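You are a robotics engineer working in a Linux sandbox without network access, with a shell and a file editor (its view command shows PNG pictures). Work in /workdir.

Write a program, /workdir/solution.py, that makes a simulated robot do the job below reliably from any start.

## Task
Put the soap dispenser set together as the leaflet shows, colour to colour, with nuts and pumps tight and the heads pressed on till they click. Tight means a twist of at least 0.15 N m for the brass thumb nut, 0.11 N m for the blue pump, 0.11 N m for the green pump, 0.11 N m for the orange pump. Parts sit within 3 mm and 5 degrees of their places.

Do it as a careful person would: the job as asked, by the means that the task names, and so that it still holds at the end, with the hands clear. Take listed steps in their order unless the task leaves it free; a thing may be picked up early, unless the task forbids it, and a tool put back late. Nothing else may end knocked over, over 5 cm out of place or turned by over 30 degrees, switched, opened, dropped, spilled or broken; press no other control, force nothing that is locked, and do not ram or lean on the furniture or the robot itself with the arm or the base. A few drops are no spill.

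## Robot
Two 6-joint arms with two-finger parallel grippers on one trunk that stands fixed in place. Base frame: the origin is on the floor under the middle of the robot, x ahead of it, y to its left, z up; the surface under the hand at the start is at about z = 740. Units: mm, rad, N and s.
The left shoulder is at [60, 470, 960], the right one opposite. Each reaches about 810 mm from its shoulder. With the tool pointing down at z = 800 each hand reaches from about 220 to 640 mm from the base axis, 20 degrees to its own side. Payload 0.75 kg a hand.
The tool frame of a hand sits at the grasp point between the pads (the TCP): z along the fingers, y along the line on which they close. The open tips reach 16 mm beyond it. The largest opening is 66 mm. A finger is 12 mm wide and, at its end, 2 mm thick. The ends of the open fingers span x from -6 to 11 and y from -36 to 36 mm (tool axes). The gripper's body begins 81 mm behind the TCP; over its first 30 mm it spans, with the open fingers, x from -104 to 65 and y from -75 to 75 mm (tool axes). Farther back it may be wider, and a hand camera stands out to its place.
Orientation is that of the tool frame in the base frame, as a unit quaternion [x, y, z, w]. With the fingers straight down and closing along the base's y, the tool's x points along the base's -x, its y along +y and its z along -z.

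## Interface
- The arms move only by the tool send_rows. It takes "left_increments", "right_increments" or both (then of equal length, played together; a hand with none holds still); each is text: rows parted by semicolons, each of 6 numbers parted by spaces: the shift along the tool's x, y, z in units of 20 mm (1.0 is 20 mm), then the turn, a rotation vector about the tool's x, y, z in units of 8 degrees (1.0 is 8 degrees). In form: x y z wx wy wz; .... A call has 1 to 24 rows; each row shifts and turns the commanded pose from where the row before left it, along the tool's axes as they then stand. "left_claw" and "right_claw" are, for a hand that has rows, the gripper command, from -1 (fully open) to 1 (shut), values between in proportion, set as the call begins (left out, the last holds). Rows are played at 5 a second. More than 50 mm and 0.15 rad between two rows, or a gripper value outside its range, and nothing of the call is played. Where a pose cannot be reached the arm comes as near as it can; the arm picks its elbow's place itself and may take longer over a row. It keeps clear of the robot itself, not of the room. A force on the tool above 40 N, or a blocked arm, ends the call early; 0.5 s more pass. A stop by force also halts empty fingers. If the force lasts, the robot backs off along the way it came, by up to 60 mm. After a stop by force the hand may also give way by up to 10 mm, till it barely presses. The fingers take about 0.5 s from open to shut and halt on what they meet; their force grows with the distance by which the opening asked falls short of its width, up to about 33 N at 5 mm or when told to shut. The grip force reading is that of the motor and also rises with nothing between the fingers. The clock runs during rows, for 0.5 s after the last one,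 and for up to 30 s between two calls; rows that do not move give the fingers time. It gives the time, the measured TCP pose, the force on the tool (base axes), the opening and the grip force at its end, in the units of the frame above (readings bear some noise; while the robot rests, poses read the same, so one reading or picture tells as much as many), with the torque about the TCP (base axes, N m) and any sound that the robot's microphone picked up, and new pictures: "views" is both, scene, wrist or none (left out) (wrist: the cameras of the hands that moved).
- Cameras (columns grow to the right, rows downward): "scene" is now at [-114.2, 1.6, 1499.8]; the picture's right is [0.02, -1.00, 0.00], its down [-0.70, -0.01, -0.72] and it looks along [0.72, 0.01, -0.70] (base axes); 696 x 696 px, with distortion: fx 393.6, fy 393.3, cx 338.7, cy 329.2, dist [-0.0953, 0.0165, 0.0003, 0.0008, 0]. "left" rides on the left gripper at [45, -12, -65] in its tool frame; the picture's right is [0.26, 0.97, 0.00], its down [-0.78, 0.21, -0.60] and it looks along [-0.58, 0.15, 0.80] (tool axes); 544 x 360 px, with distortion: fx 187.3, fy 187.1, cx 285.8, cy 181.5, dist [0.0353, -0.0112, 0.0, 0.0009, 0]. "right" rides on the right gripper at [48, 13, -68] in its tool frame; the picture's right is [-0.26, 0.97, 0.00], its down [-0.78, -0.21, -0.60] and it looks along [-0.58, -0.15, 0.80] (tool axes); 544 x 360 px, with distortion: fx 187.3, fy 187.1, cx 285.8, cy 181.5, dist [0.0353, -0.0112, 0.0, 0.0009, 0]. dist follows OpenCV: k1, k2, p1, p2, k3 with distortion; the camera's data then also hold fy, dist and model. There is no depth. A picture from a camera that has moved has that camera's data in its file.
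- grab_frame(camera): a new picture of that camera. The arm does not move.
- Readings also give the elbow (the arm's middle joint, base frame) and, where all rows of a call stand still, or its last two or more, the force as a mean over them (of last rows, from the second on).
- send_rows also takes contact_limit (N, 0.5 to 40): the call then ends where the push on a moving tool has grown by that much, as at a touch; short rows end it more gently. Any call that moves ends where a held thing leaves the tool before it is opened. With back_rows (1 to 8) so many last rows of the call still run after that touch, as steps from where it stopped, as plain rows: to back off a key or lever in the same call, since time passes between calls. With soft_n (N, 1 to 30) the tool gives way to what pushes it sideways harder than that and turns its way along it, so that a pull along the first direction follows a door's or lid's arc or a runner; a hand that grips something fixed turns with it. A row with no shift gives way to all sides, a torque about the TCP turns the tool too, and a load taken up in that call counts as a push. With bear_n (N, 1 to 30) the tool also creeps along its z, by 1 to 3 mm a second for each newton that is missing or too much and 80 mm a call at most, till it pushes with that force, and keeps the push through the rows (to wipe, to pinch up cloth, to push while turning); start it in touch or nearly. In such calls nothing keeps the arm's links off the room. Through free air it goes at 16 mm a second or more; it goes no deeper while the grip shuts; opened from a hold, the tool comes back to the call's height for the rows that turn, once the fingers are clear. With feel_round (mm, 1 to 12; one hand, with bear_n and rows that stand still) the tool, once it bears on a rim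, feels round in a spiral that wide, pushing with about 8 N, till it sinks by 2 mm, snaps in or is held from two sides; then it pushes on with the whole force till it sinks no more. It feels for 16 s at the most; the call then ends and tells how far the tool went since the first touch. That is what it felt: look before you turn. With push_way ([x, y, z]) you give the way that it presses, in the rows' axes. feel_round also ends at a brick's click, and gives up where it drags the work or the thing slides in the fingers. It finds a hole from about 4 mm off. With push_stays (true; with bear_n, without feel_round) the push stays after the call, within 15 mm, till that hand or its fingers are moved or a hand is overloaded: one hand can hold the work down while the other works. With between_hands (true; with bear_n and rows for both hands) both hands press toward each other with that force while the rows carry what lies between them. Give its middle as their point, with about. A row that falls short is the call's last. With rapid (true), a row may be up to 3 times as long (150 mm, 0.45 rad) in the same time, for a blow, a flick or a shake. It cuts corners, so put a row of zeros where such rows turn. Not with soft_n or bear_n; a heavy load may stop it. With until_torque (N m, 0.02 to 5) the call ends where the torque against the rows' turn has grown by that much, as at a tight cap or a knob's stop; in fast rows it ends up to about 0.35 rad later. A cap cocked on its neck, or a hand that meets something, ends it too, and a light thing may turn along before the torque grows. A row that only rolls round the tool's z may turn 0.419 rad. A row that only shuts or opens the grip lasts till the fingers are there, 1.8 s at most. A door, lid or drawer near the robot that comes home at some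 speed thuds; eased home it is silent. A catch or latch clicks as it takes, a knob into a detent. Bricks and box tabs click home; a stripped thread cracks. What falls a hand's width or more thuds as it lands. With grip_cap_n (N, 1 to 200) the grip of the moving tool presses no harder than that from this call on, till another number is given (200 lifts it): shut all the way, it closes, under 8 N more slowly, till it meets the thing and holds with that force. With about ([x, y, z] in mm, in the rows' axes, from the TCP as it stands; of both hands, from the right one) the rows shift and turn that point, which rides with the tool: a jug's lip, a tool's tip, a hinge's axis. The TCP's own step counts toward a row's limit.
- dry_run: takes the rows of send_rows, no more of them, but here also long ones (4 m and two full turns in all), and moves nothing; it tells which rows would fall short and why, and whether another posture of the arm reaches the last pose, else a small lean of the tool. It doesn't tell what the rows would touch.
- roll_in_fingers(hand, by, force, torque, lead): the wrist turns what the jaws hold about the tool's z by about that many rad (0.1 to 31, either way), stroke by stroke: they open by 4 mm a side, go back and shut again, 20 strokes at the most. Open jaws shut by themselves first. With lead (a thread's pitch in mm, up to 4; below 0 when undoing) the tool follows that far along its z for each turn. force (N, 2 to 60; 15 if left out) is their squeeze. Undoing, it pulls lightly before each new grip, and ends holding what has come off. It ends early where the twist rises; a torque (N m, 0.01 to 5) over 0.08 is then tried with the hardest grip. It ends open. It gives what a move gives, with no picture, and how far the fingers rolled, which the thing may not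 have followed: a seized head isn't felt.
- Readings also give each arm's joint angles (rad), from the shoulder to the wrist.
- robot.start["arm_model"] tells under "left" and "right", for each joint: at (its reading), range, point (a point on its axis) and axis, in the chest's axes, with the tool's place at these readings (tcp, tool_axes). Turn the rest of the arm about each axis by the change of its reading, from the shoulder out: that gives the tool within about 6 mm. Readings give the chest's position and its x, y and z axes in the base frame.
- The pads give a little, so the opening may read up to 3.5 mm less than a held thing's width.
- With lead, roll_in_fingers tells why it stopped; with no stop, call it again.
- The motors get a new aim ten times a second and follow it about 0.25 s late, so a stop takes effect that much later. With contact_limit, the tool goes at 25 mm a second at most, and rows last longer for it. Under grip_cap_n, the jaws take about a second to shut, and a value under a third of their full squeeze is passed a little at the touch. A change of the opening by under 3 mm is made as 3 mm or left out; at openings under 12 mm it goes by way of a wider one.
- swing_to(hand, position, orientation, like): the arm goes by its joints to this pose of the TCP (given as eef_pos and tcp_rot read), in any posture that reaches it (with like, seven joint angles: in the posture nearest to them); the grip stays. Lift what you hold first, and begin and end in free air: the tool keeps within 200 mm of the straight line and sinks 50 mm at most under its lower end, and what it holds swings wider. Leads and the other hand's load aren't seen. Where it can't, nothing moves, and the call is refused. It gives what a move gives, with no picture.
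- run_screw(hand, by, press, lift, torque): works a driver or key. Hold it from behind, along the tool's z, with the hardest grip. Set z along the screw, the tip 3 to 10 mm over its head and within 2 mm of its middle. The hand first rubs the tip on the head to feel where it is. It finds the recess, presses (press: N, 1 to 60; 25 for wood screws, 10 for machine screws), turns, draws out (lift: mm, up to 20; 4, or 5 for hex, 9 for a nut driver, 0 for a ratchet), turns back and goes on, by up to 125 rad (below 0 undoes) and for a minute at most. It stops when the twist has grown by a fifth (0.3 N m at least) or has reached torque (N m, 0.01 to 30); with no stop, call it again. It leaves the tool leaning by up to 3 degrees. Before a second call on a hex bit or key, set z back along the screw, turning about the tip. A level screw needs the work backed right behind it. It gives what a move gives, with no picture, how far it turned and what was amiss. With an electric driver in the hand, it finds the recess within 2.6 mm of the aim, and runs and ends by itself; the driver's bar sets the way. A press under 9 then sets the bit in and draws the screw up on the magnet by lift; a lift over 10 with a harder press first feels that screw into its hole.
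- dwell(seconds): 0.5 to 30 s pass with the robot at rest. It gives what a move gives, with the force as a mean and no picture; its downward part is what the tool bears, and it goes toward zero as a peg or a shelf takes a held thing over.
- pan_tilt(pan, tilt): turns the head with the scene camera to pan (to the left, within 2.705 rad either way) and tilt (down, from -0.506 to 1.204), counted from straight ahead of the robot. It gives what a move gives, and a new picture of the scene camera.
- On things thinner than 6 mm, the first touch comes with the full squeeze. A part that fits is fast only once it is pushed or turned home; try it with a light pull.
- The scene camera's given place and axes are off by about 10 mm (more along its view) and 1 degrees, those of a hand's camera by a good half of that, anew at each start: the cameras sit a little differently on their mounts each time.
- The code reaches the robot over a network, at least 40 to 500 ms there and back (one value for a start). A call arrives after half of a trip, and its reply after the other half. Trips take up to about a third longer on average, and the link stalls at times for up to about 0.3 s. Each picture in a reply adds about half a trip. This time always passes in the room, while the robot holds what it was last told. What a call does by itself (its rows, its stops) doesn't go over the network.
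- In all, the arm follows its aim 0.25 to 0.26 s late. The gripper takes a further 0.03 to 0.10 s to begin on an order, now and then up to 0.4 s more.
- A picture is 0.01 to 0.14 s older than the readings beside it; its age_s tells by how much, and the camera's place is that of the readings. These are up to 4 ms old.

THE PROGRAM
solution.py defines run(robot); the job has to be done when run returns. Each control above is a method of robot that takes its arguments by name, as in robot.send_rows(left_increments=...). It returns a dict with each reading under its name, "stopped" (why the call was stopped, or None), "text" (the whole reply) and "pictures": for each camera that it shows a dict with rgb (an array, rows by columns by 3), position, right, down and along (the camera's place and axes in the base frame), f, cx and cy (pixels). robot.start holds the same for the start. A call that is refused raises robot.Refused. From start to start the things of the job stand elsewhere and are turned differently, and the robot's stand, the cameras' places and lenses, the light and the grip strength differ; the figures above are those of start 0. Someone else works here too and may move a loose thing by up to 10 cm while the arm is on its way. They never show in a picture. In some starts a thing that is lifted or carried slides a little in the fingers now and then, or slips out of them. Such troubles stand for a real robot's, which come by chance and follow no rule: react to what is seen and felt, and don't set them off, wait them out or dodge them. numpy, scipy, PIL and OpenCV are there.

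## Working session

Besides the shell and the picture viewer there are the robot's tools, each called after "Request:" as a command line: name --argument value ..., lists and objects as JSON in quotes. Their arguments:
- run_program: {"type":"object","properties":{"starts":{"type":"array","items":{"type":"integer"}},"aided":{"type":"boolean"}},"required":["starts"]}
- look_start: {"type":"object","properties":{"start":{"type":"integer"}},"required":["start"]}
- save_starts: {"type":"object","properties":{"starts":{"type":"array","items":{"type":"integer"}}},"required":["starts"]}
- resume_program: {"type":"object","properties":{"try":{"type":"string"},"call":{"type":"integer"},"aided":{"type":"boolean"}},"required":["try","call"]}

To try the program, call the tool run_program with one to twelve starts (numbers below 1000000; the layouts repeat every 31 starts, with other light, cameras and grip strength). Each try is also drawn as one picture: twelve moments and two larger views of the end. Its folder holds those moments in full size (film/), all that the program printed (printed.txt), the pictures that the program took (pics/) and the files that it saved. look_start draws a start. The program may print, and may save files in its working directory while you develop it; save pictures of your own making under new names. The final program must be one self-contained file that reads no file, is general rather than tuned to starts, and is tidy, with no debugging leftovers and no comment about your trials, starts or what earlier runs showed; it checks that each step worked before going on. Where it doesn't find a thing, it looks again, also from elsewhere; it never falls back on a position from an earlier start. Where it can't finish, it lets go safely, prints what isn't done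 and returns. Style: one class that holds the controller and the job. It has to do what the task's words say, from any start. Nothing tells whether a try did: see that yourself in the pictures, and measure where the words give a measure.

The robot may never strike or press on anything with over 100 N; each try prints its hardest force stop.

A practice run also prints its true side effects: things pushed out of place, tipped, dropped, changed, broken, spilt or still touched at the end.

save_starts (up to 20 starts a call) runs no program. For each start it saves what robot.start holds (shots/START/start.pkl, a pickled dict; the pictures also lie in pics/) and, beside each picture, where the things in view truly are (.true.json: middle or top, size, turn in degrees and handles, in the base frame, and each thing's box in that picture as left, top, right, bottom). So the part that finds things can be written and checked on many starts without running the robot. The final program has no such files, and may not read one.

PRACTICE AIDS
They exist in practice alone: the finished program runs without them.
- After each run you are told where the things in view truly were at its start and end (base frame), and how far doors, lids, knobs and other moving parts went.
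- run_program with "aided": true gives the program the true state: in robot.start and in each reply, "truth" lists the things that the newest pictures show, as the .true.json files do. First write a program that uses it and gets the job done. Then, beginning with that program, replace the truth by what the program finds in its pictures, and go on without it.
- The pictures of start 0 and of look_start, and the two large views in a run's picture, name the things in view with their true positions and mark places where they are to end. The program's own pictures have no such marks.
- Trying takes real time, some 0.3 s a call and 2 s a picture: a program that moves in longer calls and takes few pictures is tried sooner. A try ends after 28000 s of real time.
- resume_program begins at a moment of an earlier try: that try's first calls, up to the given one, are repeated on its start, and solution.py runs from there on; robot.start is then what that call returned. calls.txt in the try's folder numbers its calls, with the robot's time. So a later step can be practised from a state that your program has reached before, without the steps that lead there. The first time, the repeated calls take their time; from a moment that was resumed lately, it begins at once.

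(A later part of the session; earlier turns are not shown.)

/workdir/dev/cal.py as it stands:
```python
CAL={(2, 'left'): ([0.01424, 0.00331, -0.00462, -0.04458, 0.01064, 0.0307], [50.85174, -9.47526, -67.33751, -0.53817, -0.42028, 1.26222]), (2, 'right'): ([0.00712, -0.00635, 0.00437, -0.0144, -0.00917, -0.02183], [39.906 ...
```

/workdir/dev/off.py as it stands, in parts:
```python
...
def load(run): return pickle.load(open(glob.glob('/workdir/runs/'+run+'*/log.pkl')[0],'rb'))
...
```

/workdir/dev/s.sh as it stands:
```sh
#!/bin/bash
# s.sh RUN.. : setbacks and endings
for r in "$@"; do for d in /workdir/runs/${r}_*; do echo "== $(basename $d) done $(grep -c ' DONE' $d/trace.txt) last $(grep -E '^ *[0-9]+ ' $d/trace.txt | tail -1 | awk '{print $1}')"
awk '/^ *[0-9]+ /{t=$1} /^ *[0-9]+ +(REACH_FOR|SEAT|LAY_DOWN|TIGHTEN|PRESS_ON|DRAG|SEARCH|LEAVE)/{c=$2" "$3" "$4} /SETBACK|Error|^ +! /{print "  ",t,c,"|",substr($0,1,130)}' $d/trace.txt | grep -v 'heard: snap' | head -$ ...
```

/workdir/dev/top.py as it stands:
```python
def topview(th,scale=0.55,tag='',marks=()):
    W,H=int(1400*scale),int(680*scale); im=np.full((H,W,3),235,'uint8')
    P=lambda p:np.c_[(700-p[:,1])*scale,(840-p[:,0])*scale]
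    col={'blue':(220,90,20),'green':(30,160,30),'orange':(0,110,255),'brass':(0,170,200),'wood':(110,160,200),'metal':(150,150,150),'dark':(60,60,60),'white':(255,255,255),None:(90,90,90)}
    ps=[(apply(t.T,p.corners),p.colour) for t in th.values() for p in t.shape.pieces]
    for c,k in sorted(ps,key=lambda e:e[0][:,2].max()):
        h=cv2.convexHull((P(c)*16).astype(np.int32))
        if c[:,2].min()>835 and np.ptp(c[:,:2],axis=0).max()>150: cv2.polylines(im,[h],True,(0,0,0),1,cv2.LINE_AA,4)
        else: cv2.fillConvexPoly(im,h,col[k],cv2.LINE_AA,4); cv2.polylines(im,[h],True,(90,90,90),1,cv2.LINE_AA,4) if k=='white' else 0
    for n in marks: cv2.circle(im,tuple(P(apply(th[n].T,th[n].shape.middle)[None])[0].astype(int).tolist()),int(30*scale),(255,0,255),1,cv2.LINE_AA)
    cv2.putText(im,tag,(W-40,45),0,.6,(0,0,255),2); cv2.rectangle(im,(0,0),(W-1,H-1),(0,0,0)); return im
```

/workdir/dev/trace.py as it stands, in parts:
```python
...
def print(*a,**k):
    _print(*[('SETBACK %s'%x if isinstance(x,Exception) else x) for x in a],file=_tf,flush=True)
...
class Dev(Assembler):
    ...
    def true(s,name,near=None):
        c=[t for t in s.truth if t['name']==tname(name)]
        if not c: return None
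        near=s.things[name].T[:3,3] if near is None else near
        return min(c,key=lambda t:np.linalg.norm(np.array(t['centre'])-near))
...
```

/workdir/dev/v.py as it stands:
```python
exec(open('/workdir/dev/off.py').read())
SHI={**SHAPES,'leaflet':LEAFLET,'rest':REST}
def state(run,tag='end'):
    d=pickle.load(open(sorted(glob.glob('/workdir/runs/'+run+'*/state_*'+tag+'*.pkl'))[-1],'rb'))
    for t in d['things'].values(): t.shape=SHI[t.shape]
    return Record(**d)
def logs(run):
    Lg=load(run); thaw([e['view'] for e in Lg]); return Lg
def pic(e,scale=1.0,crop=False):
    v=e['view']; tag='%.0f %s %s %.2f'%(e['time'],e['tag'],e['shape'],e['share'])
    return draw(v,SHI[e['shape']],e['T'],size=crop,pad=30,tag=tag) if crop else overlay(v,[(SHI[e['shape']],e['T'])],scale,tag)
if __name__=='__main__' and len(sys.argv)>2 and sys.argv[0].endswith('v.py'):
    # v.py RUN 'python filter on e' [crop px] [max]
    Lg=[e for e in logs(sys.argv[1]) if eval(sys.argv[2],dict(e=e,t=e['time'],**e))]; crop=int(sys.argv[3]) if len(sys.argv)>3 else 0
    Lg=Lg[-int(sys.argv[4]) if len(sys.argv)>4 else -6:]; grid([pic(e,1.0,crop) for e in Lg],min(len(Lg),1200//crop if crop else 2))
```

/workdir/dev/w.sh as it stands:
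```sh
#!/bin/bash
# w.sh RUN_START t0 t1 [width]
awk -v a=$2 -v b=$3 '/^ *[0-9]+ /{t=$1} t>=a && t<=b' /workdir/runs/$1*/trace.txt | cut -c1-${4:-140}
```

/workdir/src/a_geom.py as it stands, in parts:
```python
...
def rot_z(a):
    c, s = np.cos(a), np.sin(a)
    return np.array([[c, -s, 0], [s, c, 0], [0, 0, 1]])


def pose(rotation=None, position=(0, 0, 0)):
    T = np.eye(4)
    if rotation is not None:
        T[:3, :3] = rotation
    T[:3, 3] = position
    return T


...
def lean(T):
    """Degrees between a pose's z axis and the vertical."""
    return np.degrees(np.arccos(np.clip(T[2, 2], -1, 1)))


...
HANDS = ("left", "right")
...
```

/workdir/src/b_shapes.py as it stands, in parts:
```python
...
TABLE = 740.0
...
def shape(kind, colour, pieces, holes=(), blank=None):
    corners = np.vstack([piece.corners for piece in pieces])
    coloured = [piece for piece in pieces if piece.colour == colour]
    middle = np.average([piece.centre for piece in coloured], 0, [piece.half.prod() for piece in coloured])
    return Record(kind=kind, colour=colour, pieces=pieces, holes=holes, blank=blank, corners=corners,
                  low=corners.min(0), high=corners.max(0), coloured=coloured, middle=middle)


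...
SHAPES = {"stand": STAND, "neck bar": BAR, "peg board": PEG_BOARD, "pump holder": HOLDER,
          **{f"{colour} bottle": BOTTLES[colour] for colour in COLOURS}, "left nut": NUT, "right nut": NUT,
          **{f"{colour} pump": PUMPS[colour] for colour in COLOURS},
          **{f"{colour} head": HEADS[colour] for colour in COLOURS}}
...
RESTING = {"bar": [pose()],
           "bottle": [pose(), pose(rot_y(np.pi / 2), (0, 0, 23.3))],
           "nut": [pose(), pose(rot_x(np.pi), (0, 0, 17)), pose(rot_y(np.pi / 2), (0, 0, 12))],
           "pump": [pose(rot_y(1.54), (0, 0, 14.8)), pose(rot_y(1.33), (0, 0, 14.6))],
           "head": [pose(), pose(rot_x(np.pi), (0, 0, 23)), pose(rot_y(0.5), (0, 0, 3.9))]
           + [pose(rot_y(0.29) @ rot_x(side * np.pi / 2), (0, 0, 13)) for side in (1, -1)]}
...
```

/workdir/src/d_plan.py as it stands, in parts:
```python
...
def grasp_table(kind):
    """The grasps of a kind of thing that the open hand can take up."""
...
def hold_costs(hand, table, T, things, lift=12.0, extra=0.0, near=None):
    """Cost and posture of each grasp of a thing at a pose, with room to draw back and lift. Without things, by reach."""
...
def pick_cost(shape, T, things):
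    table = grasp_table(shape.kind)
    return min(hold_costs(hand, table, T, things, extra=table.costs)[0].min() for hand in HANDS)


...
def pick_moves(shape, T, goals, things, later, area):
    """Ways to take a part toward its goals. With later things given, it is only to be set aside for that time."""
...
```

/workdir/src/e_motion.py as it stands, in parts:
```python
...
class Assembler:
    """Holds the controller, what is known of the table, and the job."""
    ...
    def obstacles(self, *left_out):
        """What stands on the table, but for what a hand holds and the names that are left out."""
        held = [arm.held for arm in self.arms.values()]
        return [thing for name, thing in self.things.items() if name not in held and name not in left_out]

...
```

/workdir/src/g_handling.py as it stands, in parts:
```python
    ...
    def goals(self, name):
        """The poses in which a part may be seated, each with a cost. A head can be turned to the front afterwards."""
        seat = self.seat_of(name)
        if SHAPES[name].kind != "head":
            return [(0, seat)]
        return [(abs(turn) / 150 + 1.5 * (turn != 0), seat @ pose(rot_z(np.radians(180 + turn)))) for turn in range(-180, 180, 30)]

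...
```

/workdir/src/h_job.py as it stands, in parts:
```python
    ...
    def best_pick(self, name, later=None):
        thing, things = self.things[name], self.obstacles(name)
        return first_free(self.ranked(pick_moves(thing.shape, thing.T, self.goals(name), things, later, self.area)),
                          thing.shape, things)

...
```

Request:
run_program --starts '[86,87,88,89,90,91,92,116]' --aided true

```text
start 86: the program ran to its end; ended at 2419 s after 1197 calls; force stops 0; side effects: none; picture: runs/057_start86/film.png
truly, at the start (base frame, mm): neck bar middle [286.0, 146.0, 759.0], turned -100.0 degrees; blue dispenser bottle middle [387.0, 418.0, 800.0], turned -83.0 degrees; green dispenser bottle middle [293.0, 402.0, 800.0], turned -110.0 degrees; orange dispenser bottle middle [330.0, 583.0, 800.0], turned 60.0 degrees; brass thumb nut middle [609.0, 306.0, 748.0], turned -55.0 degrees; brass thumb nut middle [498.0, 517.0, 748.0], turned -139.0 degrees; blue pump middle [442.0, -279.0, 758.0], turned -85.0 degrees; blue pump head middle [384.0, 152.0, 751.0], turned 62.0 degrees; green pump middle [539.0, -279.0, 754.0], turned -161.0 degrees; green pump head middle [333.0, -182.0, 763.0], turned 96.0 degrees; orange pump middle [580.0, 151.0, 754.0], turned 62.0 degrees; orange pump head middle [593.0, -122.0, 751.0], turned -162.0 degrees; peg board middle [344.0, -159.0, 752.0], turned -87.0 degrees; pump holder middle [488.0, -160.0, 794.0], turned -102.0 degrees; dispenser stand middle [468.0, 150.0, 803.0], turned -90.0 degrees; bar rest middle [286.0, 146.0, 748.0], turned -100.0 degrees
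truly, at the end (base frame, mm): neck bar middle [286.0, 146.0, 759.0], turned -100.0 degrees; blue dispenser bottle middle [532.0, 423.0, 800.0], turned -177.0 degrees; green dispenser bottle middle [293.0, 402.0, 800.0], turned -110.0 degrees; orange dispenser bottle middle [330.0, 583.0, 800.0], turned 60.0 degrees; brass thumb nut middle [609.0, 306.0, 748.0], turned -55.0 degrees; brass thumb nut middle [498.0, 517.0, 748.0], turned -139.0 degrees; blue pump middle [442.0, -279.0, 758.0], turned -85.0 degrees; blue pump head middle [384.0, 152.0, 751.0], turned 62.0 degrees; green pump middle [539.0, -279.0, 754.0], turned -161.0 degrees; green pump head middle [333.0, -182.0, 763.0], turned 96.0 degrees; orange pump middle [580.0, 151.0, 754.0], turned 62.0 degrees; orange pump head middle [593.0, -122.0, 751.0], turned -162.0 degrees
0 done; real 2229

start 87: the program ran to its end; ended at 1277 s after 723 calls; force stops 0; side effects: none; picture: runs/057_start87/film.png
truly, at the start (base frame, mm): neck bar middle [409.0, -35.0, 759.0], turned -92.0 degrees; blue dispenser bottle middle [391.0, 456.0, 800.0], turned 53.0 degrees; green dispenser bottle middle [566.0, 452.0, 800.0], turned -69.0 degrees; orange dispenser bottle middle [448.0, 297.0, 800.0], turned 153.0 degrees; brass thumb nut middle [542.0, 265.0, 748.0], turned 108.0 degrees; brass thumb nut middle [309.0, 346.0, 748.0], turned -31.0 degrees; blue pump middle [591.0, -465.0, 754.0], turned -122.0 degrees; blue pump head middle [671.0, -96.0, 751.0], turned 82.0 degrees; green pump middle [524.0, -377.0, 754.0], turned -27.0 degrees; green pump head middle [291.0, -149.0, 751.0], turned 156.0 degrees; orange pump middle [628.0, -205.0, 754.0], turned 45.0 degrees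; orange pump head middle [475.0, -294.0, 751.0], turned -138.0 degrees; bar rest middle [409.0, -35.0, 748.0], turned -92.0 degrees; dispenser stand middle [518.0, 50.0, 803.0], turned -90.0 degrees; peg board middle [425.0, -346.0, 752.0], turned -71.0 degrees; pump holder middle [560.0, -310.0, 794.0], turned -71.0 degrees
truly, at the end (base frame, mm): neck bar middle [514.0, 51.0, 850.0], turned -89.0 degrees; blue dispenser bottle middle [512.0, 136.0, 810.0], turned 92.0 degrees; green dispenser bottle middle [514.0, 52.0, 810.0], turned -86.0 degrees; orange dispenser bottle middle [516.0, -33.0, 810.0], turned 93.0 degrees; brass thumb nut middle [508.0, -77.0, 862.0], turned 166.0 degrees; brass thumb nut middle [511.0, 195.0, 862.0], turned 17.0 degrees; blue pump middle [591.0, -465.0, 754.0], turned -122.0 degrees; blue pump head middle [671.0, -96.0, 751.0], turned 82.0 degrees; green pump middle [524.0, -377.0, 754.0], turned -27.0 degrees; green pump head middle [291.0, -149.0, 751.0], turned 156.0 degrees; orange pump middle [628.0, -205.0, 754.0], turned 45.0 degrees; orange pump head middle [475.0, -294.0, 751.0], turned -138.0 degrees; pump holder middle [560.0, -310.0, 794.0], turned -71.0 degrees; peg board middle [425.0, -346.0, 752.0], turned -71.0 degrees; bar rest middle [408.0, -34.0, 748.0], turned -92.0 degrees; dispenser stand middle [514.0, 52.0, 803.0], turned -89.0 degrees
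5 done; real 1153

start 88: the program ran to its end; ended at 1914 s after 1104 calls; force stops 0; side effects: none; picture: runs/057_start88/film.png
truly, at the start (base frame, mm): neck bar middle [329.0, 8.0, 759.0], turned -88.0 degrees; blue dispenser bottle middle [586.0, 73.0, 800.0], turned 134.0 degrees; green dispenser bottle middle [442.0, 393.0, 800.0], turned 166.0 degrees; orange dispenser bottle middle [303.0, 232.0, 800.0], turned -58.0 degrees; brass thumb nut middle [435.0, 307.0, 748.0], turned -73.0 degrees; brass thumb nut middle [538.0, 351.0, 748.0], turned -30.0 degrees; blue pump middle [555.0, -177.0, 754.0], turned -173.0 degrees; blue pump head middle [595.0, -247.0, 751.0], turned 44.0 degrees; green pump head middle [301.0, -191.0, 751.0], turned -93.0 degrees; orange pump middle [465.0, -315.0, 754.0], turned 19.0 degrees; orange pump head middle [235.0, -363.0, 751.0], turned -31.0 degrees; peg board middle [348.0, -310.0, 752.0], turned -90.0 degrees; pump holder middle [492.0, -342.0, 794.0], turned -96.0 degrees; dispenser stand middle [468.0, 0.0, 803.0], turned -90.0 degrees; bar rest middle [329.0, 8.0, 748.0], turned -88.0 degrees
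truly, at the end (base frame, mm): neck bar middle [463.0, 0.0, 850.0], turned -90.0 degrees; blue dispenser bottle middle [463.0, 86.0, 810.0], turned 90.0 degrees; green dispenser bottle middle [463.0, 1.0, 810.0], turned 91.0 degrees; orange dispenser bottle middle [462.0, -85.0, 810.0], turned 88.0 degrees; brass thumb nut middle [461.0, -142.0, 862.0], turned 13.0 degrees; brass thumb nut middle [463.0, 144.0, 862.0], turned -80.0 degrees; blue pump middle [463.0, 86.0, 826.0], turned -48.0 degrees; blue pump head middle [452.0, 85.0, 893.0], turned -89.0 degrees; green pump middle [463.0, 1.0, 826.0], turned -138.0 degrees; green pump head middle [451.0, 1.0, 893.0], turned -90.0 degrees; orange pump middle [462.0, -85.0, 826.0], turned 90.0 degrees; orange pump head middle [450.0, -85.0, 893.0], turned -92.0 degrees; pump holder middle [492.0, -342.0, 794.0], turned -96.0 degrees
12 done; real 2107

start 89: the program ran to its end; ended at 2003 s after 1116 calls; force stops 0; side effects: none; picture: runs/057_start89/film.png
truly, at the start (base frame, mm): neck bar middle [363.0, 50.0, 759.0], turned -90.0 degrees; blue dispenser bottle middle [595.0, 411.0, 800.0], turned -35.0 degrees; green dispenser bottle middle [375.0, 264.0, 800.0], turned 31.0 degrees; orange dispenser bottle middle [418.0, 367.0, 800.0], turned -166.0 degrees; brass thumb nut middle [521.0, 317.0, 748.0], turned -122.0 degrees; brass thumb nut middle [607.0, 210.0, 748.0], turned 118.0 degrees; blue pump middle [591.0, -385.0, 754.0], turned 138.0 degrees; blue pump head middle [624.0, -218.0, 751.0], turned 130.0 degrees; green pump middle [435.0, -103.0, 755.0], turned -159.0 degrees; green pump head middle [386.0, -235.0, 763.0], turned 90.0 degrees; orange pump middle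 [661.0, -143.0, 754.0], turned 91.0 degrees; orange pump head middle [296.0, -95.0, 751.0], turned -94.0 degrees; peg board middle [398.0, -260.0, 752.0], turned -90.0 degrees; pump holder middle [513.0, -292.0, 794.0], turned -93.0 degrees; bar rest middle [363.0, 50.0, 748.0], turned -90.0 degrees; dispenser stand middle [518.0, 50.0, 803.0], turned -90.0 degrees
truly, at the end (base frame, mm): neck bar middle [517.0, 51.0, 850.0], turned -89.0 degrees; blue dispenser bottle middle [517.0, 137.0, 810.0], turned -86.0 degrees; green dispenser bottle middle [518.0, 52.0, 810.0], turned -90.0 degrees; orange dispenser bottle middle [518.0, -34.0, 810.0], turned -91.0 degrees; brass thumb nut middle [516.0, 194.0, 862.0], turned 178.0 degrees; brass thumb nut middle [519.0, -92.0, 862.0], turned 156.0 degrees; blue pump middle [517.0, 137.0, 826.0], turned 33.0 degrees; blue pump head middle [506.0, 136.0, 893.0], turned -88.0 degrees; green pump middle [518.0, 52.0, 826.0], turned 22.0 degrees; green pump head middle [506.0, 51.0, 893.0], turned -87.0 degrees; orange pump middle [518.0, -34.0, 826.0], turned -3.0 degrees; orange pump head middle [507.0, -34.0, 893.0], turned -90.0 degrees
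12 done; real 2175

start 90: the program ran to its end; ended at 2289 s after 1164 calls; force stops 2, the hardest at 40 N; side effects: none; picture: runs/057_start90/film.png
truly, at the start (base frame, mm): neck bar middle [363.0, 26.0, 759.0], turned -97.0 degrees; blue dispenser bottle middle [539.0, 343.0, 800.0], turned 14.0 degrees; green dispenser bottle middle [362.0, 246.0, 800.0], turned -50.0 degrees; orange dispenser bottle middle [565.0, 251.0, 800.0], turned -140.0 degrees; brass thumb nut middle [602.0, 418.0, 748.0], turned -145.0 degrees; brass thumb nut middle [621.0, 357.0, 748.0], turned -22.0 degrees; blue pump middle [521.0, -393.0, 754.0], turned -9.0 degrees; blue pump head middle [236.0, -197.0, 751.0], turned -167.0 degrees; green pump middle [552.0, 47.0, 754.0], turned -125.0 degrees; green pump head middle [429.0, -427.0, 751.0], turned -156.0 degrees; orange pump middle [314.0, -317.0, 755.0], turned 13.0 degrees; orange pump head middle [437.0, -350.0, 751.0], turned -93.0 degrees; bar rest middle [363.0, 26.0, 748.0], turned -97.0 degrees; dispenser stand middle [468.0, 0.0, 803.0], turned -90.0 degrees; peg board middle [386.0, -325.0, 752.0], turned -80.0 degrees; pump holder middle [525.0, -312.0, 794.0], turned -80.0 degrees
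truly, at the end (base frame, mm): neck bar middle [469.0, 0.0, 850.0], turned -89.0 degrees; blue dispenser bottle middle [468.0, 85.0, 811.0], turned -93.0 degrees; green dispenser bottle middle [468.0, 2.0, 810.0], turned -92.0 degrees; orange dispenser bottle middle [469.0, -84.0, 810.0], turned -86.0 degrees; brass thumb nut middle [465.0, 145.0, 862.0], turned 124.0 degrees; brass thumb nut middle [471.0, -141.0, 862.0], turned -142.0 degrees; blue pump middle [481.0, 97.0, 856.0], turned 132.0 degrees; blue pump head middle [236.0, -197.0, 751.0], turned -167.0 degrees; green pump middle [552.0, 47.0, 754.0], turned -125.0 degrees; green pump head middle [429.0, -427.0, 751.0], turned -156.0 degrees; orange pump middle [314.0, -317.0, 755.0], turned 13.0 degrees; orange pump head middle [437.0, -350.0, 751.0], turned -93.0 degrees; pump holder middle [598.0, -224.0, 794.0], turned -50.0 degrees; peg board middle [386.0, -325.0, 752.0], turned -80.0 degrees; dispenser stand middle [468.0, 2.0, 803.0], turned -89.0 degrees; leaflet middle [763.0, 47.0, 873.0], turned -85.0 degrees
6 done; real 2126

start 91: the program ran to its end; ended at 1489 s after 670 calls; force stops 0; side effects: none; picture: runs/057_start91/film.png
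truly, at the start (base frame, mm): neck bar middle [286.0, 48.0, 759.0], turned -83.0 degrees; blue dispenser bottle middle [488.0, 226.0, 800.0], turned 37.0 degrees; green dispenser bottle middle [325.0, 275.0, 800.0], turned 78.0 degrees; orange dispenser bottle middle [377.0, 437.0, 800.0], turned 128.0 degrees; brass thumb nut middle [378.0, 64.0, 748.0], turned -110.0 degrees; brass thumb nut middle [539.0, 373.0, 748.0], turned 127.0 degrees; blue pump middle [459.0, -509.0, 754.0], turned 148.0 degrees; blue pump head middle [275.0, -301.0, 751.0], turned 12.0 degrees; green pump middle [571.0, 32.0, 754.0], turned -88.0 degrees; green pump head middle [385.0, -123.0, 751.0], turned -72.0 degrees; orange pump middle [577.0, -329.0, 754.0], turned 3.0 degrees; orange pump head middle [570.0, -114.0, 751.0], turned 133.0 degrees; bar rest middle [286.0, 48.0, 748.0], turned -83.0 degrees; dispenser stand middle [468.0, 0.0, 803.0], turned -90.0 degrees; peg board middle [348.0, -310.0, 752.0], turned -90.0 degrees; pump holder middle [454.0, -365.0, 794.0], turned -101.0 degrees
truly, at the end (base frame, mm): neck bar middle [471.0, -1.0, 850.0], turned -90.0 degrees; blue dispenser bottle middle [470.0, 85.0, 810.0], turned 85.0 degrees; green dispenser bottle middle [470.0, 0.0, 810.0], turned -88.0 degrees; orange dispenser bottle middle [470.0, -86.0, 810.0], turned -93.0 degrees; brass thumb nut middle [470.0, -144.0, 862.0], turned -171.0 degrees; brass thumb nut middle [470.0, 142.0, 862.0], turned 130.0 degrees; blue pump middle [470.0, 85.0, 826.0], turned 49.0 degrees; blue pump head middle [275.0, -301.0, 751.0], turned 12.0 degrees; green pump middle [571.0, 32.0, 754.0], turned -88.0 degrees; green pump head middle [385.0, -123.0, 751.0], turned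 -72.0 degrees; orange pump middle [577.0, -329.0, 754.0], turned 3.0 degrees; orange pump head middle [283.0, -161.0, 748.0], turned -28.0 degrees; pump holder middle [454.0, -365.0, 794.0], turned -101.0 degrees
7 done; real 1479

start 92: the program ran to its end; ended at 2489 s after 1262 calls; force stops 1, the hardest at 40 N; side effects: none; picture: runs/057_start92/film.png
truly, at the start (base frame, mm): neck bar middle [290.0, -33.0, 759.0], turned -99.0 degrees; blue dispenser bottle middle [576.0, 315.0, 800.0], turned 164.0 degrees; green dispenser bottle middle [285.0, 233.0, 800.0], turned 129.0 degrees; orange dispenser bottle middle [496.0, 463.0, 800.0], turned 160.0 degrees; brass thumb nut middle [367.0, 196.0, 748.0], turned 114.0 degrees; brass thumb nut middle [471.0, 256.0, 748.0], turned 77.0 degrees; blue pump middle [528.0, -469.0, 754.0], turned 137.0 degrees; blue pump head middle [430.0, -457.0, 751.0], turned -30.0 degrees; green pump middle [461.0, -400.0, 754.0], turned -88.0 degrees; green pump head middle [286.0, -351.0, 751.0], turned 58.0 degrees; orange pump middle [227.0, -209.0, 754.0], turned 88.0 degrees; orange pump head middle [552.0, -207.0, 751.0], turned -2.0 degrees; pump holder middle [518.0, -395.0, 794.0], turned -102.0 degrees; peg board middle [333.0, -338.0, 752.0], turned -102.0 degrees; bar rest middle [290.0, -33.0, 748.0], turned -99.0 degrees; dispenser stand middle [468.0, -50.0, 803.0], turned -90.0 degrees
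truly, at the end (base frame, mm): neck bar middle [462.0, -48.0, 850.0], turned -89.0 degrees; blue dispenser bottle middle [460.0, 36.0, 810.0], turned 92.0 degrees; green dispenser bottle middle [461.0, -49.0, 810.0], turned -88.0 degrees; orange dispenser bottle middle [463.0, -134.0, 810.0], turned 93.0 degrees; brass thumb nut middle [463.0, -193.0, 862.0], turned 136.0 degrees; brass thumb nut middle [459.0, 93.0, 862.0], turned 47.0 degrees; blue pump middle [460.0, 36.0, 826.0], turned 180.0 degrees; blue pump head middle [448.0, 36.0, 893.0], turned -89.0 degrees; green pump middle [461.0, -49.0, 826.0], turned 26.0 degrees; green pump head middle [450.0, -49.0, 893.0], turned -89.0 degrees; orange pump middle [463.0, -134.0, 826.0], turned 13.0 degrees; orange pump head middle [451.0, -134.0, 893.0], turned -87.0 degrees; pump holder middle [507.0, -414.0, 794.0], turned -105.0 degrees
12 done; real 2715

start 116: the program ran to its end; ended at 2323 s after 1158 calls; force stops 0; side effects: none; picture: runs/057_start116/film.png
truly, at the start (base frame, mm): neck bar middle [318.0, -23.0, 759.0], turned -115.0 degrees; blue dispenser bottle middle [570.0, -11.0, 800.0], turned -83.0 degrees; green dispenser bottle middle [609.0, 209.0, 800.0], turned -106.0 degrees; orange dispenser bottle middle [442.0, 243.0, 800.0], turned -13.0 degrees; brass thumb nut middle [612.0, -94.0, 748.0], turned 154.0 degrees; brass thumb nut middle [342.0, 199.0, 748.0], turned 67.0 degrees; blue pump middle [374.0, -466.0, 754.0], turned 17.0 degrees; blue pump head middle [261.0, -326.0, 751.0], turned 105.0 degrees; green pump middle [549.0, -466.0, 754.0], turned -40.0 degrees; green pump head middle [418.0, -401.0, 751.0], turned 156.0 degrees; orange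 pump middle [470.0, -366.0, 753.0], turned -18.0 degrees; orange pump head middle [514.0, -516.0, 751.0], turned -111.0 degrees; bar rest middle [318.0, -23.0, 748.0], turned -115.0 degrees; dispenser stand middle [468.0, 0.0, 803.0], turned -90.0 degrees; peg board middle [404.0, -300.0, 752.0], turned -117.0 degrees; pump holder middle [524.0, -372.0, 794.0], turned -117.0 degrees
truly, at the end (base frame, mm): neck bar middle [479.0, 1.0, 850.0], turned -87.0 degrees; blue dispenser bottle middle [474.0, 87.0, 810.0], turned -85.0 degrees; green dispenser bottle middle [478.0, 0.0, 810.0], turned -87.0 degrees; orange dispenser bottle middle [484.0, -84.0, 810.0], turned 95.0 degrees; brass thumb nut middle [487.0, -142.0, 862.0], turned -155.0 degrees; brass thumb nut middle [470.0, 144.0, 862.0], turned -73.0 degrees; blue pump middle [474.0, 87.0, 826.0], turned 37.0 degrees; blue pump head middle [463.0, 86.0, 893.0], turned -86.0 degrees; green pump middle [478.0, 0.0, 826.0], turned 111.0 degrees; green pump head middle [466.0, 0.0, 893.0], turned -88.0 degrees; orange pump middle [484.0, -84.0, 826.0], turned 74.0 degrees; orange pump head middle [472.0, -85.0, 893.0], turned -86.0 degrees; pump holder middle [526.0, -373.0, 794.0], turned -117.0 degrees
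12 done; real 2455
```

```bash
cd /workdir; N=14 dev/s.sh 057 | cut -c1-170; grep -h "turn.* 0\.\(2\|15\) gap" runs/055_start78/trace.txt | cut -c1-110 | head -20
```

```text
== 057_start116 done 12 last 2320
   1105 REACH_FOR blue pump | SETBACK the left arm stopped: stopped in row 14 (left hand): the arm was blocked (hand on something outside); the commanded pose i
   2114 REACH_FOR orange head | SETBACK the orange head isn't as it was
== 057_start86 done 0 last 2410
   522 SEARCH blue bottle | SETBACK the left nut can't be got at
   827 SEARCH blue bottle | SETBACK the left nut can't be got at
   1119 SEARCH blue bottle | SETBACK the left nut can't be got at
   1420 SEARCH blue bottle | SETBACK the left nut can't be got at
   1717 SEARCH blue bottle | SETBACK the left nut can't be got at
   1793 REACH_FOR blue bottle | SETBACK the blue bottle isn't as it was
   2118 SEARCH blue bottle | SETBACK the left nut can't be got at
   2410 SEARCH blue bottle | SETBACK the left nut can't be got at
== 057_start87 done 5 last 1277
   799 REACH_FOR right nut | SETBACK the fingers miss the right nut
   1066 SEARCH right nut | SETBACK the right nut is not to be found
   1277 SEARCH right nut | SETBACK the right nut is not to be found
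== 057_start88 done 12 last 1910
   1531 LEAVE right orange | SETBACK the orange pump doesn't seem to sit right
   1778 SEAT green head | SETBACK the green head has slipped in the fingers
== 057_start89 done 12 last 1999
   1224 REACH_FOR green pump | SETBACK there is no room to take the green pump that way
   1256 LAY_DOWN right right | SETBACK the green pump has slipped in the fingers
   1263 LAY_DOWN right  | SETBACK the green pump has slipped in the fingers
== 057_start90 done 6 last 2289
   1422 SEAT blue pump | SETBACK the right arm stopped: stopped in row 18 (right hand): the held thing left the tool; the commanded pose is now the measure
   1759 REACH_FOR blue pump | SETBACK the fingers miss the blue pump
   2053 SEARCH blue pump | SETBACK the blue pump is not to be found
   2289 SEARCH blue pump | SETBACK the blue pump is not to be found
== 057_start91 done 7 last 1483
   442 REACH_FOR left nut | SETBACK the left nut isn't as it was
   1460 REACH_FOR green pump | SETBACK there is no room to take the green pump that way
   1466 REACH_FOR green pump | SETBACK the green pump can't be got at
   1469 REACH_FOR green pump | SETBACK the green pump can't be got at
   1472 REACH_FOR green pump | SETBACK the green pump can't be got at
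   1475 REACH_FOR green pump | SETBACK the green pump can't be got at
   1478 REACH_FOR green pump | SETBACK the green pump can't be got at
   1480 REACH_FOR green pump | SETBACK the green pump can't be got at
   1483 REACH_FOR green pump | SETBACK the green pump can't be got at
== 057_start92 done 12 last 2487
   454 REACH_FOR left nut | SETBACK the left arm stopped: stopped in row 2 (left hand): the held thing left the tool; the commanded pose is now the measured o
   1208 SEAT blue pump | SETBACK the right arm stopped: stopped (right hand): the force on the tool passed its limit at 40 N (the readings are from after t
   1315 SEAT blue pump | SETBACK the blue pump doesn't go in
   1621 REACH_FOR green pump | SETBACK there is no room to take the green pump that way
   1693 REACH_FOR green pump | SETBACK the right arm stopped: stopped in row 23 (right hand): the held thing left the tool; the commanded pose is now the measure
   1781 REACH_FOR green pump | SETBACK the right arm stopped: stopped in row 1 (right hand): the held thing left the tool; the commanded pose is now the measured
   1998 REACH_FOR blue head | SETBACK the blue head isn't as it was
   2354 SEAT orange head | SETBACK the orange head has slipped in the fingers
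 889  turn -46/-46 0.2 gap 24.9/16 [  0.6  -0.4 122. ] yaw 213.0 tilt 0 stand [483.0, -101.0] -95.0 
 903  turn -46/-46 0.2 gap 24.8/22 [  0.6  -0.4 122. ] yaw 169.0 tilt 0 stand [483.0, -101.0] -95.0 
 917  turn -46/-46 0.2 gap 23.4/21 [  0.6  -0.4 122. ] yaw 135.0 tilt 0 stand [483.0, -101.0] -95.0 
 925  turn -4/-46 0.2 gap 23.1/33 [  0.6  -0.4 122. ] yaw 132.0 tilt 0 stand [483.0, -101.0] -95.0 
1215  turn -23/-46 0.2 gap 23.6/16 [  0.9   0.3 122. ] yaw 65.0 tilt 0 stand [482.0, -102.0] -96.0 
1226  turn -26/-46 0.2 gap 23.6/16 [  0.9   0.3 122. ] yaw 62.0 tilt 0 stand [482.0, -102.0] -96.0 
1444  turn -12/-46 0.15 gap 29.5/14 [-1.9  0.3 87. ] yaw 34.0 tilt 1 stand [482.0, -102.0] -96.0 -102.0
1452  turn -3/-46 0.15 gap 29.2/13 [-1.8 -0.7 87. ] yaw 35.0 tilt 1 stand [482.0, -102.0] -96.0 -101.0
1623  turn -2/-46 0.15 gap 28.9/16 [ 0.  0. 86.] yaw 98.0 tilt 0 stand [481.0, -102.0] -96.0 79.0
1638  turn -46/-46 0.15 gap 28.8/16 [-0.9 -1.1 87. ] yaw 96.0 tilt 2 stand [481.0, -102.0] -96.0 78.0
1647  turn -1/-46 0.15 gap 29.1/19 [ 0.  0. 87.] yaw 97.0 tilt 1 stand [481.0, -102.0] -96.0 79.0
1842  turn -5/-46 0.15 gap 29.5/16 [-0.2  0.5 86. ] yaw 174.0 tilt 1 stand [481.0, -102.0] -96.0 79.0
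1849  turn -3/-46 0.15 gap 29.5/16 [ 0.  -1.5 87. ] yaw 174.0 tilt 1 stand [481.0, -102.0] -96.0 79.0
```

```bash
cd /workdir && grep -v "refit\|grip " runs/057_start86/trace.txt | head -24 | cut -c1-150; cat > dev/t40.py <<'E'
exec(open('/workdir/dev/v.py').read().split("if __name__")[0])
exec(open('/workdir/dev/top.py').read())
s=state(sys.argv[1],sys.argv[2]); name=sys.argv[3]; th=s.things[name]
x=Assembler.__new__(Assembler); vars(x).update(vars(s)); x.failed=[]
things=x.obstacles(name); tab=grasp_table(th.shape.kind)
print(th.T[:3,3].round(),lean(th.T))
for h in HANDS:
    c,q=hold_costs(h,tab,th.T,things); ok=np.isfinite(c); print(h,ok.sum(),np.unique(tab.widths[ok]),np.sort(c)[:5].round(1))
    c,q=hold_costs(h,tab,th.T,[]); ok=np.isfinite(c); print(' free',h,ok.sum(),np.unique(tab.widths[ok]),np.sort(c)[:5].round(1))
for o in x.things:
    if o!=name:
        c=pick_cost(th.shape,th.T,x.obstacles(name,o))
        if c<pick_cost(th.shape,th.T,things)-.5: print('  without',o,round(c,1))
mv=pick_moves(th.shape,th.T,x.goals(name),things,None,s.area); print(len(mv),'moves', x.best_pick(name) is not None)
im=topview(s.things); cv2.imwrite('/workdir/v/m.png',np.array(im)[...,::-1])
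E
python dev/t40.py 057_start86 keep_in_reach_left_nut "left nut"
```

```text
 207 MAKE_WAY left nut
 207  REACH_FOR blue bottle left c5 w22 tilt9 e1.98
 256  LAY_DOWN left left c4 w22 tilt17 e1.64
 268   SEARCH blue bottle
 288    found blue bottle [ 1.2 -4.6  0.1] l2/0
 288 MAKE_WAY left nut
 288  REACH_FOR blue bottle left c5 w22 tilt2 e1.96
 315  LAY_DOWN left left c4 w22 tilt0 e2.07
 328   SEARCH blue bottle
 346    found blue bottle [ 3.3 -0.6 -2.5] l2/0
 346 MAKE_WAY left nut
 346  REACH_FOR blue bottle left c5 w22 tilt2 e2.07
 372  LAY_DOWN left left c4 w22 tilt1 e2.07
 385   SEARCH blue bottle
 403    found blue bottle [ 4.4 -1.1 -1.8] l2/0
 403 MAKE_WAY left nut
 403  REACH_FOR blue bottle left c5 w22 tilt22 e1.79
 430  LAY_DOWN left left c4 w22 tilt23 e1.56
 442   SEARCH blue bottle
 462    found blue bottle [ 1.1 -5.1 -0.5] l2/0
 462 MAKE_WAY left nut
 462  REACH_FOR blue bottle left c5 w22 tilt22 e1.62
 489  LAY_DOWN left left c4 w22 tilt23 e1.55
 502   SEARCH blue bottle
[506. 510. 758.] 179.97330646861988
left 0 [] [inf inf inf inf inf]
 free left 0 [] [inf inf inf inf inf]
right 0 [] [inf inf inf inf inf]
 free right 0 [] [inf inf inf inf inf]
0 moves False
```

Request:
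save_starts --starts '[86]'

```text
shots/86: start.pkl, pics/000_scene.true.json, pics/000_right.true.json, pics/000_left.true.json
```

```bash
cd /workdir && python - <<'E'
import json,glob,pickle,numpy as np
for f in glob.glob('shots/86/**/*scene.true.json',recursive=True):
    d=json.load(open(f)); 
    for t in (d if isinstance(d,list) else d['things']):
        if 'nut' in t['name']: print(t)
W=pickle.load(open('worlds/24.pkl','rb'))
for k in ('nut1','nut2'): print(W[k][:3,2:].T.round(1))
E
cat > dev/t41.py <<'E'
exec(open('/workdir/dev/off.py').read())
rng=np.random.default_rng(0)
for name in ('left nut','blue head','blue pump','blue bottle'):
    sh=SHAPES[name]; tab=grasp_table(sh.kind)
    for k,rest in enumerate(RESTING[sh.kind]):
        cs=[]
        for i in range(25):
            T=pose(rot_z(rng.uniform(0,6.28)),(rng.uniform(250,620),rng.uniform(-550,550),TABLE+rng.uniform(-1,1)))@rest
            cs.append(pick_cost(sh,T,[]))
        cs=np.array(cs); print(name,k,'ok %.2f'%np.isfinite(cs).mean(),'median %.1f'%np.median(cs))
E
python dev/t41.py
```

```text
{'name': 'brass thumb nut', 'centre': [609.0, 306.0, 748.0], 'size': [24.0, 24.0, 17.0], 'yaw': -55.0, 'tilt': 0, 'foot_top_z': [740.0, 757.0], 'box': [289, 184, 300, 194]}
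{'name': 'brass thumb nut', 'centre': [498.0, 517.0, 748.0], 'size': [24.0, 24.0, 17.0], 'yaw': -139.0, 'tilt': 0, 'foot_top_z': [740.0, 757.0], 'box': [195, 201, 207, 212]}
[[ -0.    0.    1. ]
 [617.1 300.  739. ]]
[[ -0.   -0.    1. ]
 [505.6 511.8 739.7]]
left nut 0 ok 1.00 median 1.7
left nut 1 ok 0.00 median inf
left nut 2 ok 1.00 median 1.7
blue head 0 ok 1.00 median 1.1
blue head 1 ok 1.00 median 1.0
blue head 2 ok 1.00 median 0.9
blue head 3 ok 1.00 median 1.9
blue head 4 ok 1.00 median 2.0
blue pump 0 ok 1.00 median 1.2
blue pump 1 ok 1.00 median 1.1
blue bottle 0 ok 1.00 median 0.5
blue bottle 1 ok 0.96 median 0.7
```

```bash
cd /workdir && cat dev/off.py | head -40; cat dev/t12.py | head -50; ls runs/03[3489]* -d | tr '\n' ' '
```

```text
import pickle,sys,glob,time,json
for f in sorted(glob.glob('/workdir/src/[a-y]_*.py')): pass
exec(''.join(open(f).read() for f in sorted(glob.glob('/workdir/src/[a-y]_*.py')))+open('/workdir/dev/cal.py').read()+open('/workdir/dev/lab.py').read())
np.set_printoptions(suppress=True,linewidth=190,precision=2)
def load(run): return pickle.load(open(glob.glob('/workdir/runs/'+run+'*/log.pkl')[0],'rb'))
def thaw(V):
    for v in V: v.rgb=v.rgb.astype('float32'); v.layers={}
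    return V
def truth(start): return json.load(open(glob.glob('/workdir/shots/%d/pics/*scene.true.json'%start)[0]))['things']
def image(v): return (255*(v.rgb[...,::-1].clip(0,255)/255)**.8).astype('uint8')
def overlay(v,items,scale=1.25,tag=''):
    im=cv2.resize(image(v),None,fx=scale,fy=scale,interpolation=cv2.INTER_CUBIC)
    for s,T in items:
        try: P,px,n,c=outline(v,s,T,spacing=3)
        except ValueError: continue
        for p in ((px+.5)*scale-.5).round().astype(int): cv2.circle(im,tuple(map(int,p)),0,(255,0,255),-1)
    cv2.putText(im,tag,(5,14),0,.5,(0,0,255)); return im
def draw(v,s,T,scale=3,pad=15,size=None,tag=''):
    P,px,n,c=outline(v,s,T,spacing=2); im=image(v)
    if not len(px): return np.zeros((10,10,3),'uint8')
    a=np.maximum(px.min(0)-pad,0).astype(int); b=(px.max(0)+pad).astype(int); im=im[a[1]:b[1],a[0]:b[0]]
    if size: scale=size/max(im.shape[:2])
    im=cv2.resize(im,None,fx=scale,fy=scale,interpolation=cv2.INTER_CUBIC)
    for p in ((px-a+.5)*scale-.5).round().astype(int): cv2.circle(im,tuple(map(int,p)),0,(255,0,255),-1)
    cv2.putText(im,tag,(3,12),0,.4,(0,0,255)); return im
def grid(ims,n,out='/workdir/v/m.png'):
    ims=list(ims); h=max(i.shape[0] for i in ims); w=max(i.shape[1] for i in ims)
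    ims=[np.pad(i,((0,h-i.shape[0]),(0,w-i.shape[1]),(0,0))) for i in ims]; ims+=[ims[0]*0]*(-len(ims)%n)
    cv2.imwrite(out,np.vstack([np.hstack(ims[i:i+n]) for i in range(0,len(ims),n)]))
exec(open('/workdir/dev/off.py').read())
import os
def one(run):
    ims=[]; out=[]
    st=int(run.split('start')[1])%31
    V,Th,arms=pickle.load(open('/workdir/runs/'+run+'/log.pkl','rb')); thaw(V); W=world(truth(st)); t0=time.time()
    things={'stand':Record(shape=STAND,T=Th['stand']),'leaflet':Record(shape=LEAFLET,T=Th['leaflet'])}; G=Th['stand']@inverse(W['dispenser stand'].T@pose(rot_z(round((heading(Th['stand'])-heading(W['dispenser stand'].T))/np.pi)*np.pi)))
    for n,s,z in (('neck bar',BAR,756),('peg board',PEG_BOARD,740),('pump holder',HOLDER,740)):
        f=find_plate(V,s,z,*WORKSPACE,blockers=list(things.values())); things[n]=Record(shape=s,T=f.T)
        e=np.linalg.norm(f.T[:3,3]-(G@W[n].T)[:3,3]) if n in W else -1
        out.append('%s %.1f/%.2f'%(n[:3],e,f.share))
    for n,s in [(c+' dispenser bottle',BOTTLES[c]) for c in COLOURS]+[('nut1',NUT),('nut2',NUT)]+[(c+' pump',PUMPS[c]) for c in COLOURS]+[(c+' pump head',HEADS[c]) for c in COLOURS]:
        f=find_part(V,s,list(things.values()),*WORKSPACE)
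        if f is None: out.append(n+' NONE'); continue
        things[n]=Record(shape=s,T=f.T); c=(s.low+s.high)/2
        w=min((w for w in W.values() if w.shape is s),key=lambda w:np.linalg.norm(w.T[:3,3]-f.T[:3,3]),default=Record(T=inverse(G)@f.T))
        e=np.linalg.norm(apply(f.T,c)-apply(G@w.T,c)); dl=lean(f.T)-lean(w.T); dy=np.degrees(wrap(heading(f.T)-heading(G@w.T),np.pi if s.kind=='bottle' else 2*np.pi)) if s.kind in('bottle','head') and lean(w.T)<5 else 0
        riv=[g for g in find_part.fits if np.linalg.norm(g.T[:3,3]-f.T[:3,3])>12 or np.arccos(min(1,g.T[:3,2]@f.T[:3,2]))>.4]
        bad=e>5 or abs(dl)>4 or abs(dy)>6
        out.append('%s%s%s %.1f/%.2f(%.2f)%s'%('*' if bad else '',s.colour[0],s.kind[0],e,f.score,riv[0].score if riv else 0,' l%d y%d'%(dl,dy) if bad else ''))
        if bad or f.score<.35: ims+=[draw(v,s,f.T,size=190,tag='%d %s'%(st,n)) for v in views_of_spot(V,[(1-v.hidden,0) for v in V],apply(f.T,s.middle),list(things.values())[:-1])[0][:2]]
    os.makedirs('/workdir/worlds',exist_ok=True); pickle.dump({k:t.T for k,t in things.items()},open('/workdir/worlds/%d.pkl'%st,'wb'))
    print(st,' '.join(out),'t%d'%(time.time()-t0),flush=True); return ims
from multiprocessing import Pool
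runs=[r for a in sys.argv[1:] for r in sorted(os.path.basename(p) for p in glob.glob('/workdir/runs/'+a))]
with Pool(2) as p: ims=sum(p.map(one,runs,1),[])
if ims: grid(ims[:48],8)
runs/033_start0 runs/033_start2 runs/034_start1 runs/034_start11 runs/034_start12 runs/034_start14 runs/034_start16 runs/034_start21 runs/034_start23 runs/034_start26 runs/034_start3 runs/034_start4 runs/034_start7 runs/034_start8 runs/038_start10 runs/038_start13 runs/038_start15 runs/038_start17 runs/038_start18 runs/038_start19 runs/038_start5 runs/038_start6 runs/038_start9 runs/039_start20 runs/039_start22 runs/039_start24 runs/039_start25 runs/039_start27 runs/039_start28 runs/039_start29 runs/039_start30 
```

```bash
cd /workdir && dev/w.sh 057_start87 715 1070 | cut -c1-150 | head -60
```

```text
 719  turn -11/-46 0.2 gap 23.6/16 [ -0.5   0.  122. ] yaw 106.0 tilt 0 stand [514.0, 52.0] -89.0 
 722  LEAVE left left nut
 726   refit stand 0.84/-0.0 d [0.8 0.2 0.3] err [ 4.3 -4.  -0.3] l0/0
 726   refit left nut 0.82/0.5 d [ 0.4 -0.1 -2.6] err [ 6.2 -2.4 -2.9] l1/0
 726 DONE left nut [ -0.5   0.  122. ] yaw 106.0 tilt 0 stand [514.0, 52.0] -89.0 bottle  real 789
 726 REACH_FOR right nut left c5 w24 tilt50 e1.10
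 735  refit right nut 0.71/0.2 d [2.1 3.3 0.2] err [ 6.7 -1.   0.6] l0/0
 737  refit right nut 0.73/0.3 d [-0.2 -0.7 -0.6] err [ 6.5 -1.8  0. ] l0/0
 737  refit stand 0.46/0.3 d [-5.2 -0.3 -0.9] err [-0.9 -4.3 -1.2] l0/0
 741 grip 0.33/0.5 gap 24.0 d [ 0.3 -0.5  0.3] [ 0. -0. -0.] err [ 6.6 -1.9 -1.3] l0/0
 745 grip 0.60/0.5 gap 24.0 d [-0.1  0.1  0.3] [-0.  0.  0.] err [ 6.3 -1.7 -1.2] l1/1
 745 SEAT right nut left c2 w24 tilt50 e0.93
 751  grip 0.49/0.4 gap 24.0 d [-0.1 -0.1  0. ] [ 0. -0. -0.] err [ 2.3 -2.7  0.1] l0/1
 751  refit stand 0.18/0.5 d [0. 0. 0.] err [-0.9 -4.3 -1.2] l0/0
 751  PEEK left stand
 755   grip 0.48/0.4 gap 24.0 d [-0.  0.  0.] [-0.  0. -0.] err [ 3.4 -1.8 -0.2] l0/1
 758  refit stand 0.26/0.5 d [0. 0. 0.] err [-0.9 -4.3 -1.2] l0/0
 761  grip 0.53/0.4 gap 24.0 d [ 0.  -0.   0.1] [ 0. -0. -0.] err [ 2.7 -3.   0.1] l0/0
 761  refit stand 0.25/-0.3 d [0. 0. 0.] err [-0.9 -4.3 -1.2] l0/0
 764  peck [4.3 3.5 6.8]
 770  peck [-0.3 -0.8  6.3]
 775  peck [-3.2  1.7  1.2]
 779  LEAVE left right nut
 783   refit stand 0.18/-0.3 d [0. 0. 0.] err [-0.9 -4.3 -1.2] l0/0
 783   refit right nut 0.48/0.5 d [-1.7 -0.3 -4.5] err [ 4.7 -4.7 -1.5] l1/22
 783 TIGHTEN right nut
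 783  REACH_FOR right nut right c6 w24 tilt30 e0.77 turn-161
 793   refit stand 0.56/-0.2 d [ 5.9 -0.8  1.6] err [ 4.9 -5.1  0.5] l0/0
 793   refit right nut 0.07/-0.3 d [0. 0. 0.] err [14.1 -5.4  4.8] l0/22
 795   refit stand 0.68/-0.3 d [ 0.4  0.5 -0.3] err [ 5.2 -4.7  0.2] l0/0
 795   refit right nut 0.11/-0.5 d [0. 0. 0.] err [14.2 -5.1  4.3] l0/22
 799  refit right nut 0.04/0.2 d [0. 0. 0.] err [14.1 -9.2  2.8] l0/33
SETBACK the fingers miss the right nut
 803 RECOVER
 809  SEARCH stand
 858   found stand [ 4.5 -3.8  0.1] l0/0
 858  SEARCH right nut
 900   refit stand 0.68/-0.6 d [-0.1 -0.6  0.8] err [ 4.4 -4.4  0.8] l0/0
 900   refit right nut 0.08/-0.2 d [0. 0. 0.] err [ 11.7 -18.5   7. ] l0/0
 900   refit right nut 0.09/-0.5 d [0. 0. 0.] err [ 10.5 -18.2   6.3] l0/0
 976   refit stand 0.72/-0.7 d [ 0.  -0.1  0.3] err ?
 976   refit right nut 0.08/-0.2 d [0. 0. 0.] err [ 11.7 -18.5   7. ] l0/0
 976   refit right nut 0.11/-0.6 d [0. 0. 0.] err [ 10.5 -18.2   6.3] l0/0
1066   refit stand 0.72/-0.7 d [ 0. -0. -0.] err [ 4.4 -4.5  1.1] l0/0
1066   refit right nut 0.08/-0.2 d [0. 0. 0.] err [ 11.6 -18.5   7.3] l0/0
1066   refit right nut 0.11/-0.6 d [0. 0. 0.] err [ 10.5 -18.2   6.3] l0/0
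SETBACK the right nut is not to be found
1066 RECOVER
1070  SEARCH right nut
```

```bash
cd /workdir && dev/w.sh 057_start90 1380 1765 | grep -v "refit stand\|refit blue bottle" | cut -c1-150 | head -64
```

```text
1380  peck [14.9  4.4 60. ]
1384  peck [ 9.4  4.8 30.6]
1386  grip 0.13/0.5 gap 29.0 d [0. 0. 0.] [0. 0. 0.] err [ 15.4   4.7 -11.8] l3/18
1392  peck [ 6.4  2.1 30.1]
1396  peck [ 7.4  3.  29.2]
1400  peck [ 7.9  4.  28.5]
1405  peck [ 5.3  0.9 28.3]
1407  grip 0.14/0.4 gap 28.1 d [0. 0. 0.] [0. 0. 0.] err [ 13.1   3.2 -13.7] l2/18
1413  peck [ 7.7  5.8 26.7]
1417  peck [ 5.7  2.6 26.1]
1422  peck [ 5.2  1.8 25.1]
SETBACK the right arm stopped: stopped in row 18 (right hand): the held thing left the tool; the commanded pose is now the measured one
1430 RECOVER
1439  SEARCH stand
1494   found stand [ 3.9  5.8 -0.4] l0/0
1494  SEARCH blue pump
1550   refit blue pump 0.16/-0.4 d [0. 0. 0.] err [-10.8  -4.2 -26.2] l0/69
1550   refit blue pump 0.15/0.6 d [0. 0. 0.] err [-7.7  4.7 93.3] l0/69
1635   refit blue pump 0.17/-0.7 d [0. 0. 0.] err [ -9.5  -5.2 -26.1] l1/69
1635   refit blue pump 0.15/0.6 d [0. 0. 0.] err [-7.7  4.7 93.3] l0/69
1744   refit blue pump 0.27/-0.9 d [ 1.1 -0.2 -5.6] err [ -8.   -5.8 -31.7] l1/69
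1744   found blue pump [ -8.   -5.4 -26.1] l0/69
1744 TIGHTEN blue pump
1744  REACH_FOR blue pump left c6 w30 tilt30 e0.91 turn-189
1753   refit blue pump 0.13/-0.3 d [0. 0. 0.] err [ -8.5  -4.8 -25.1] l0/69
1756   refit blue pump 0.11/-0.5 d [0. 0. 0.] err [ -8.1  -4.6 -25.8] l0/69
1759  refit blue pump 0.02/0.0 d [0. 0. 0.] err [ -7.4  -4.2 -26.3] l1/69
SETBACK the fingers miss the blue pump
1763 RECOVER
```

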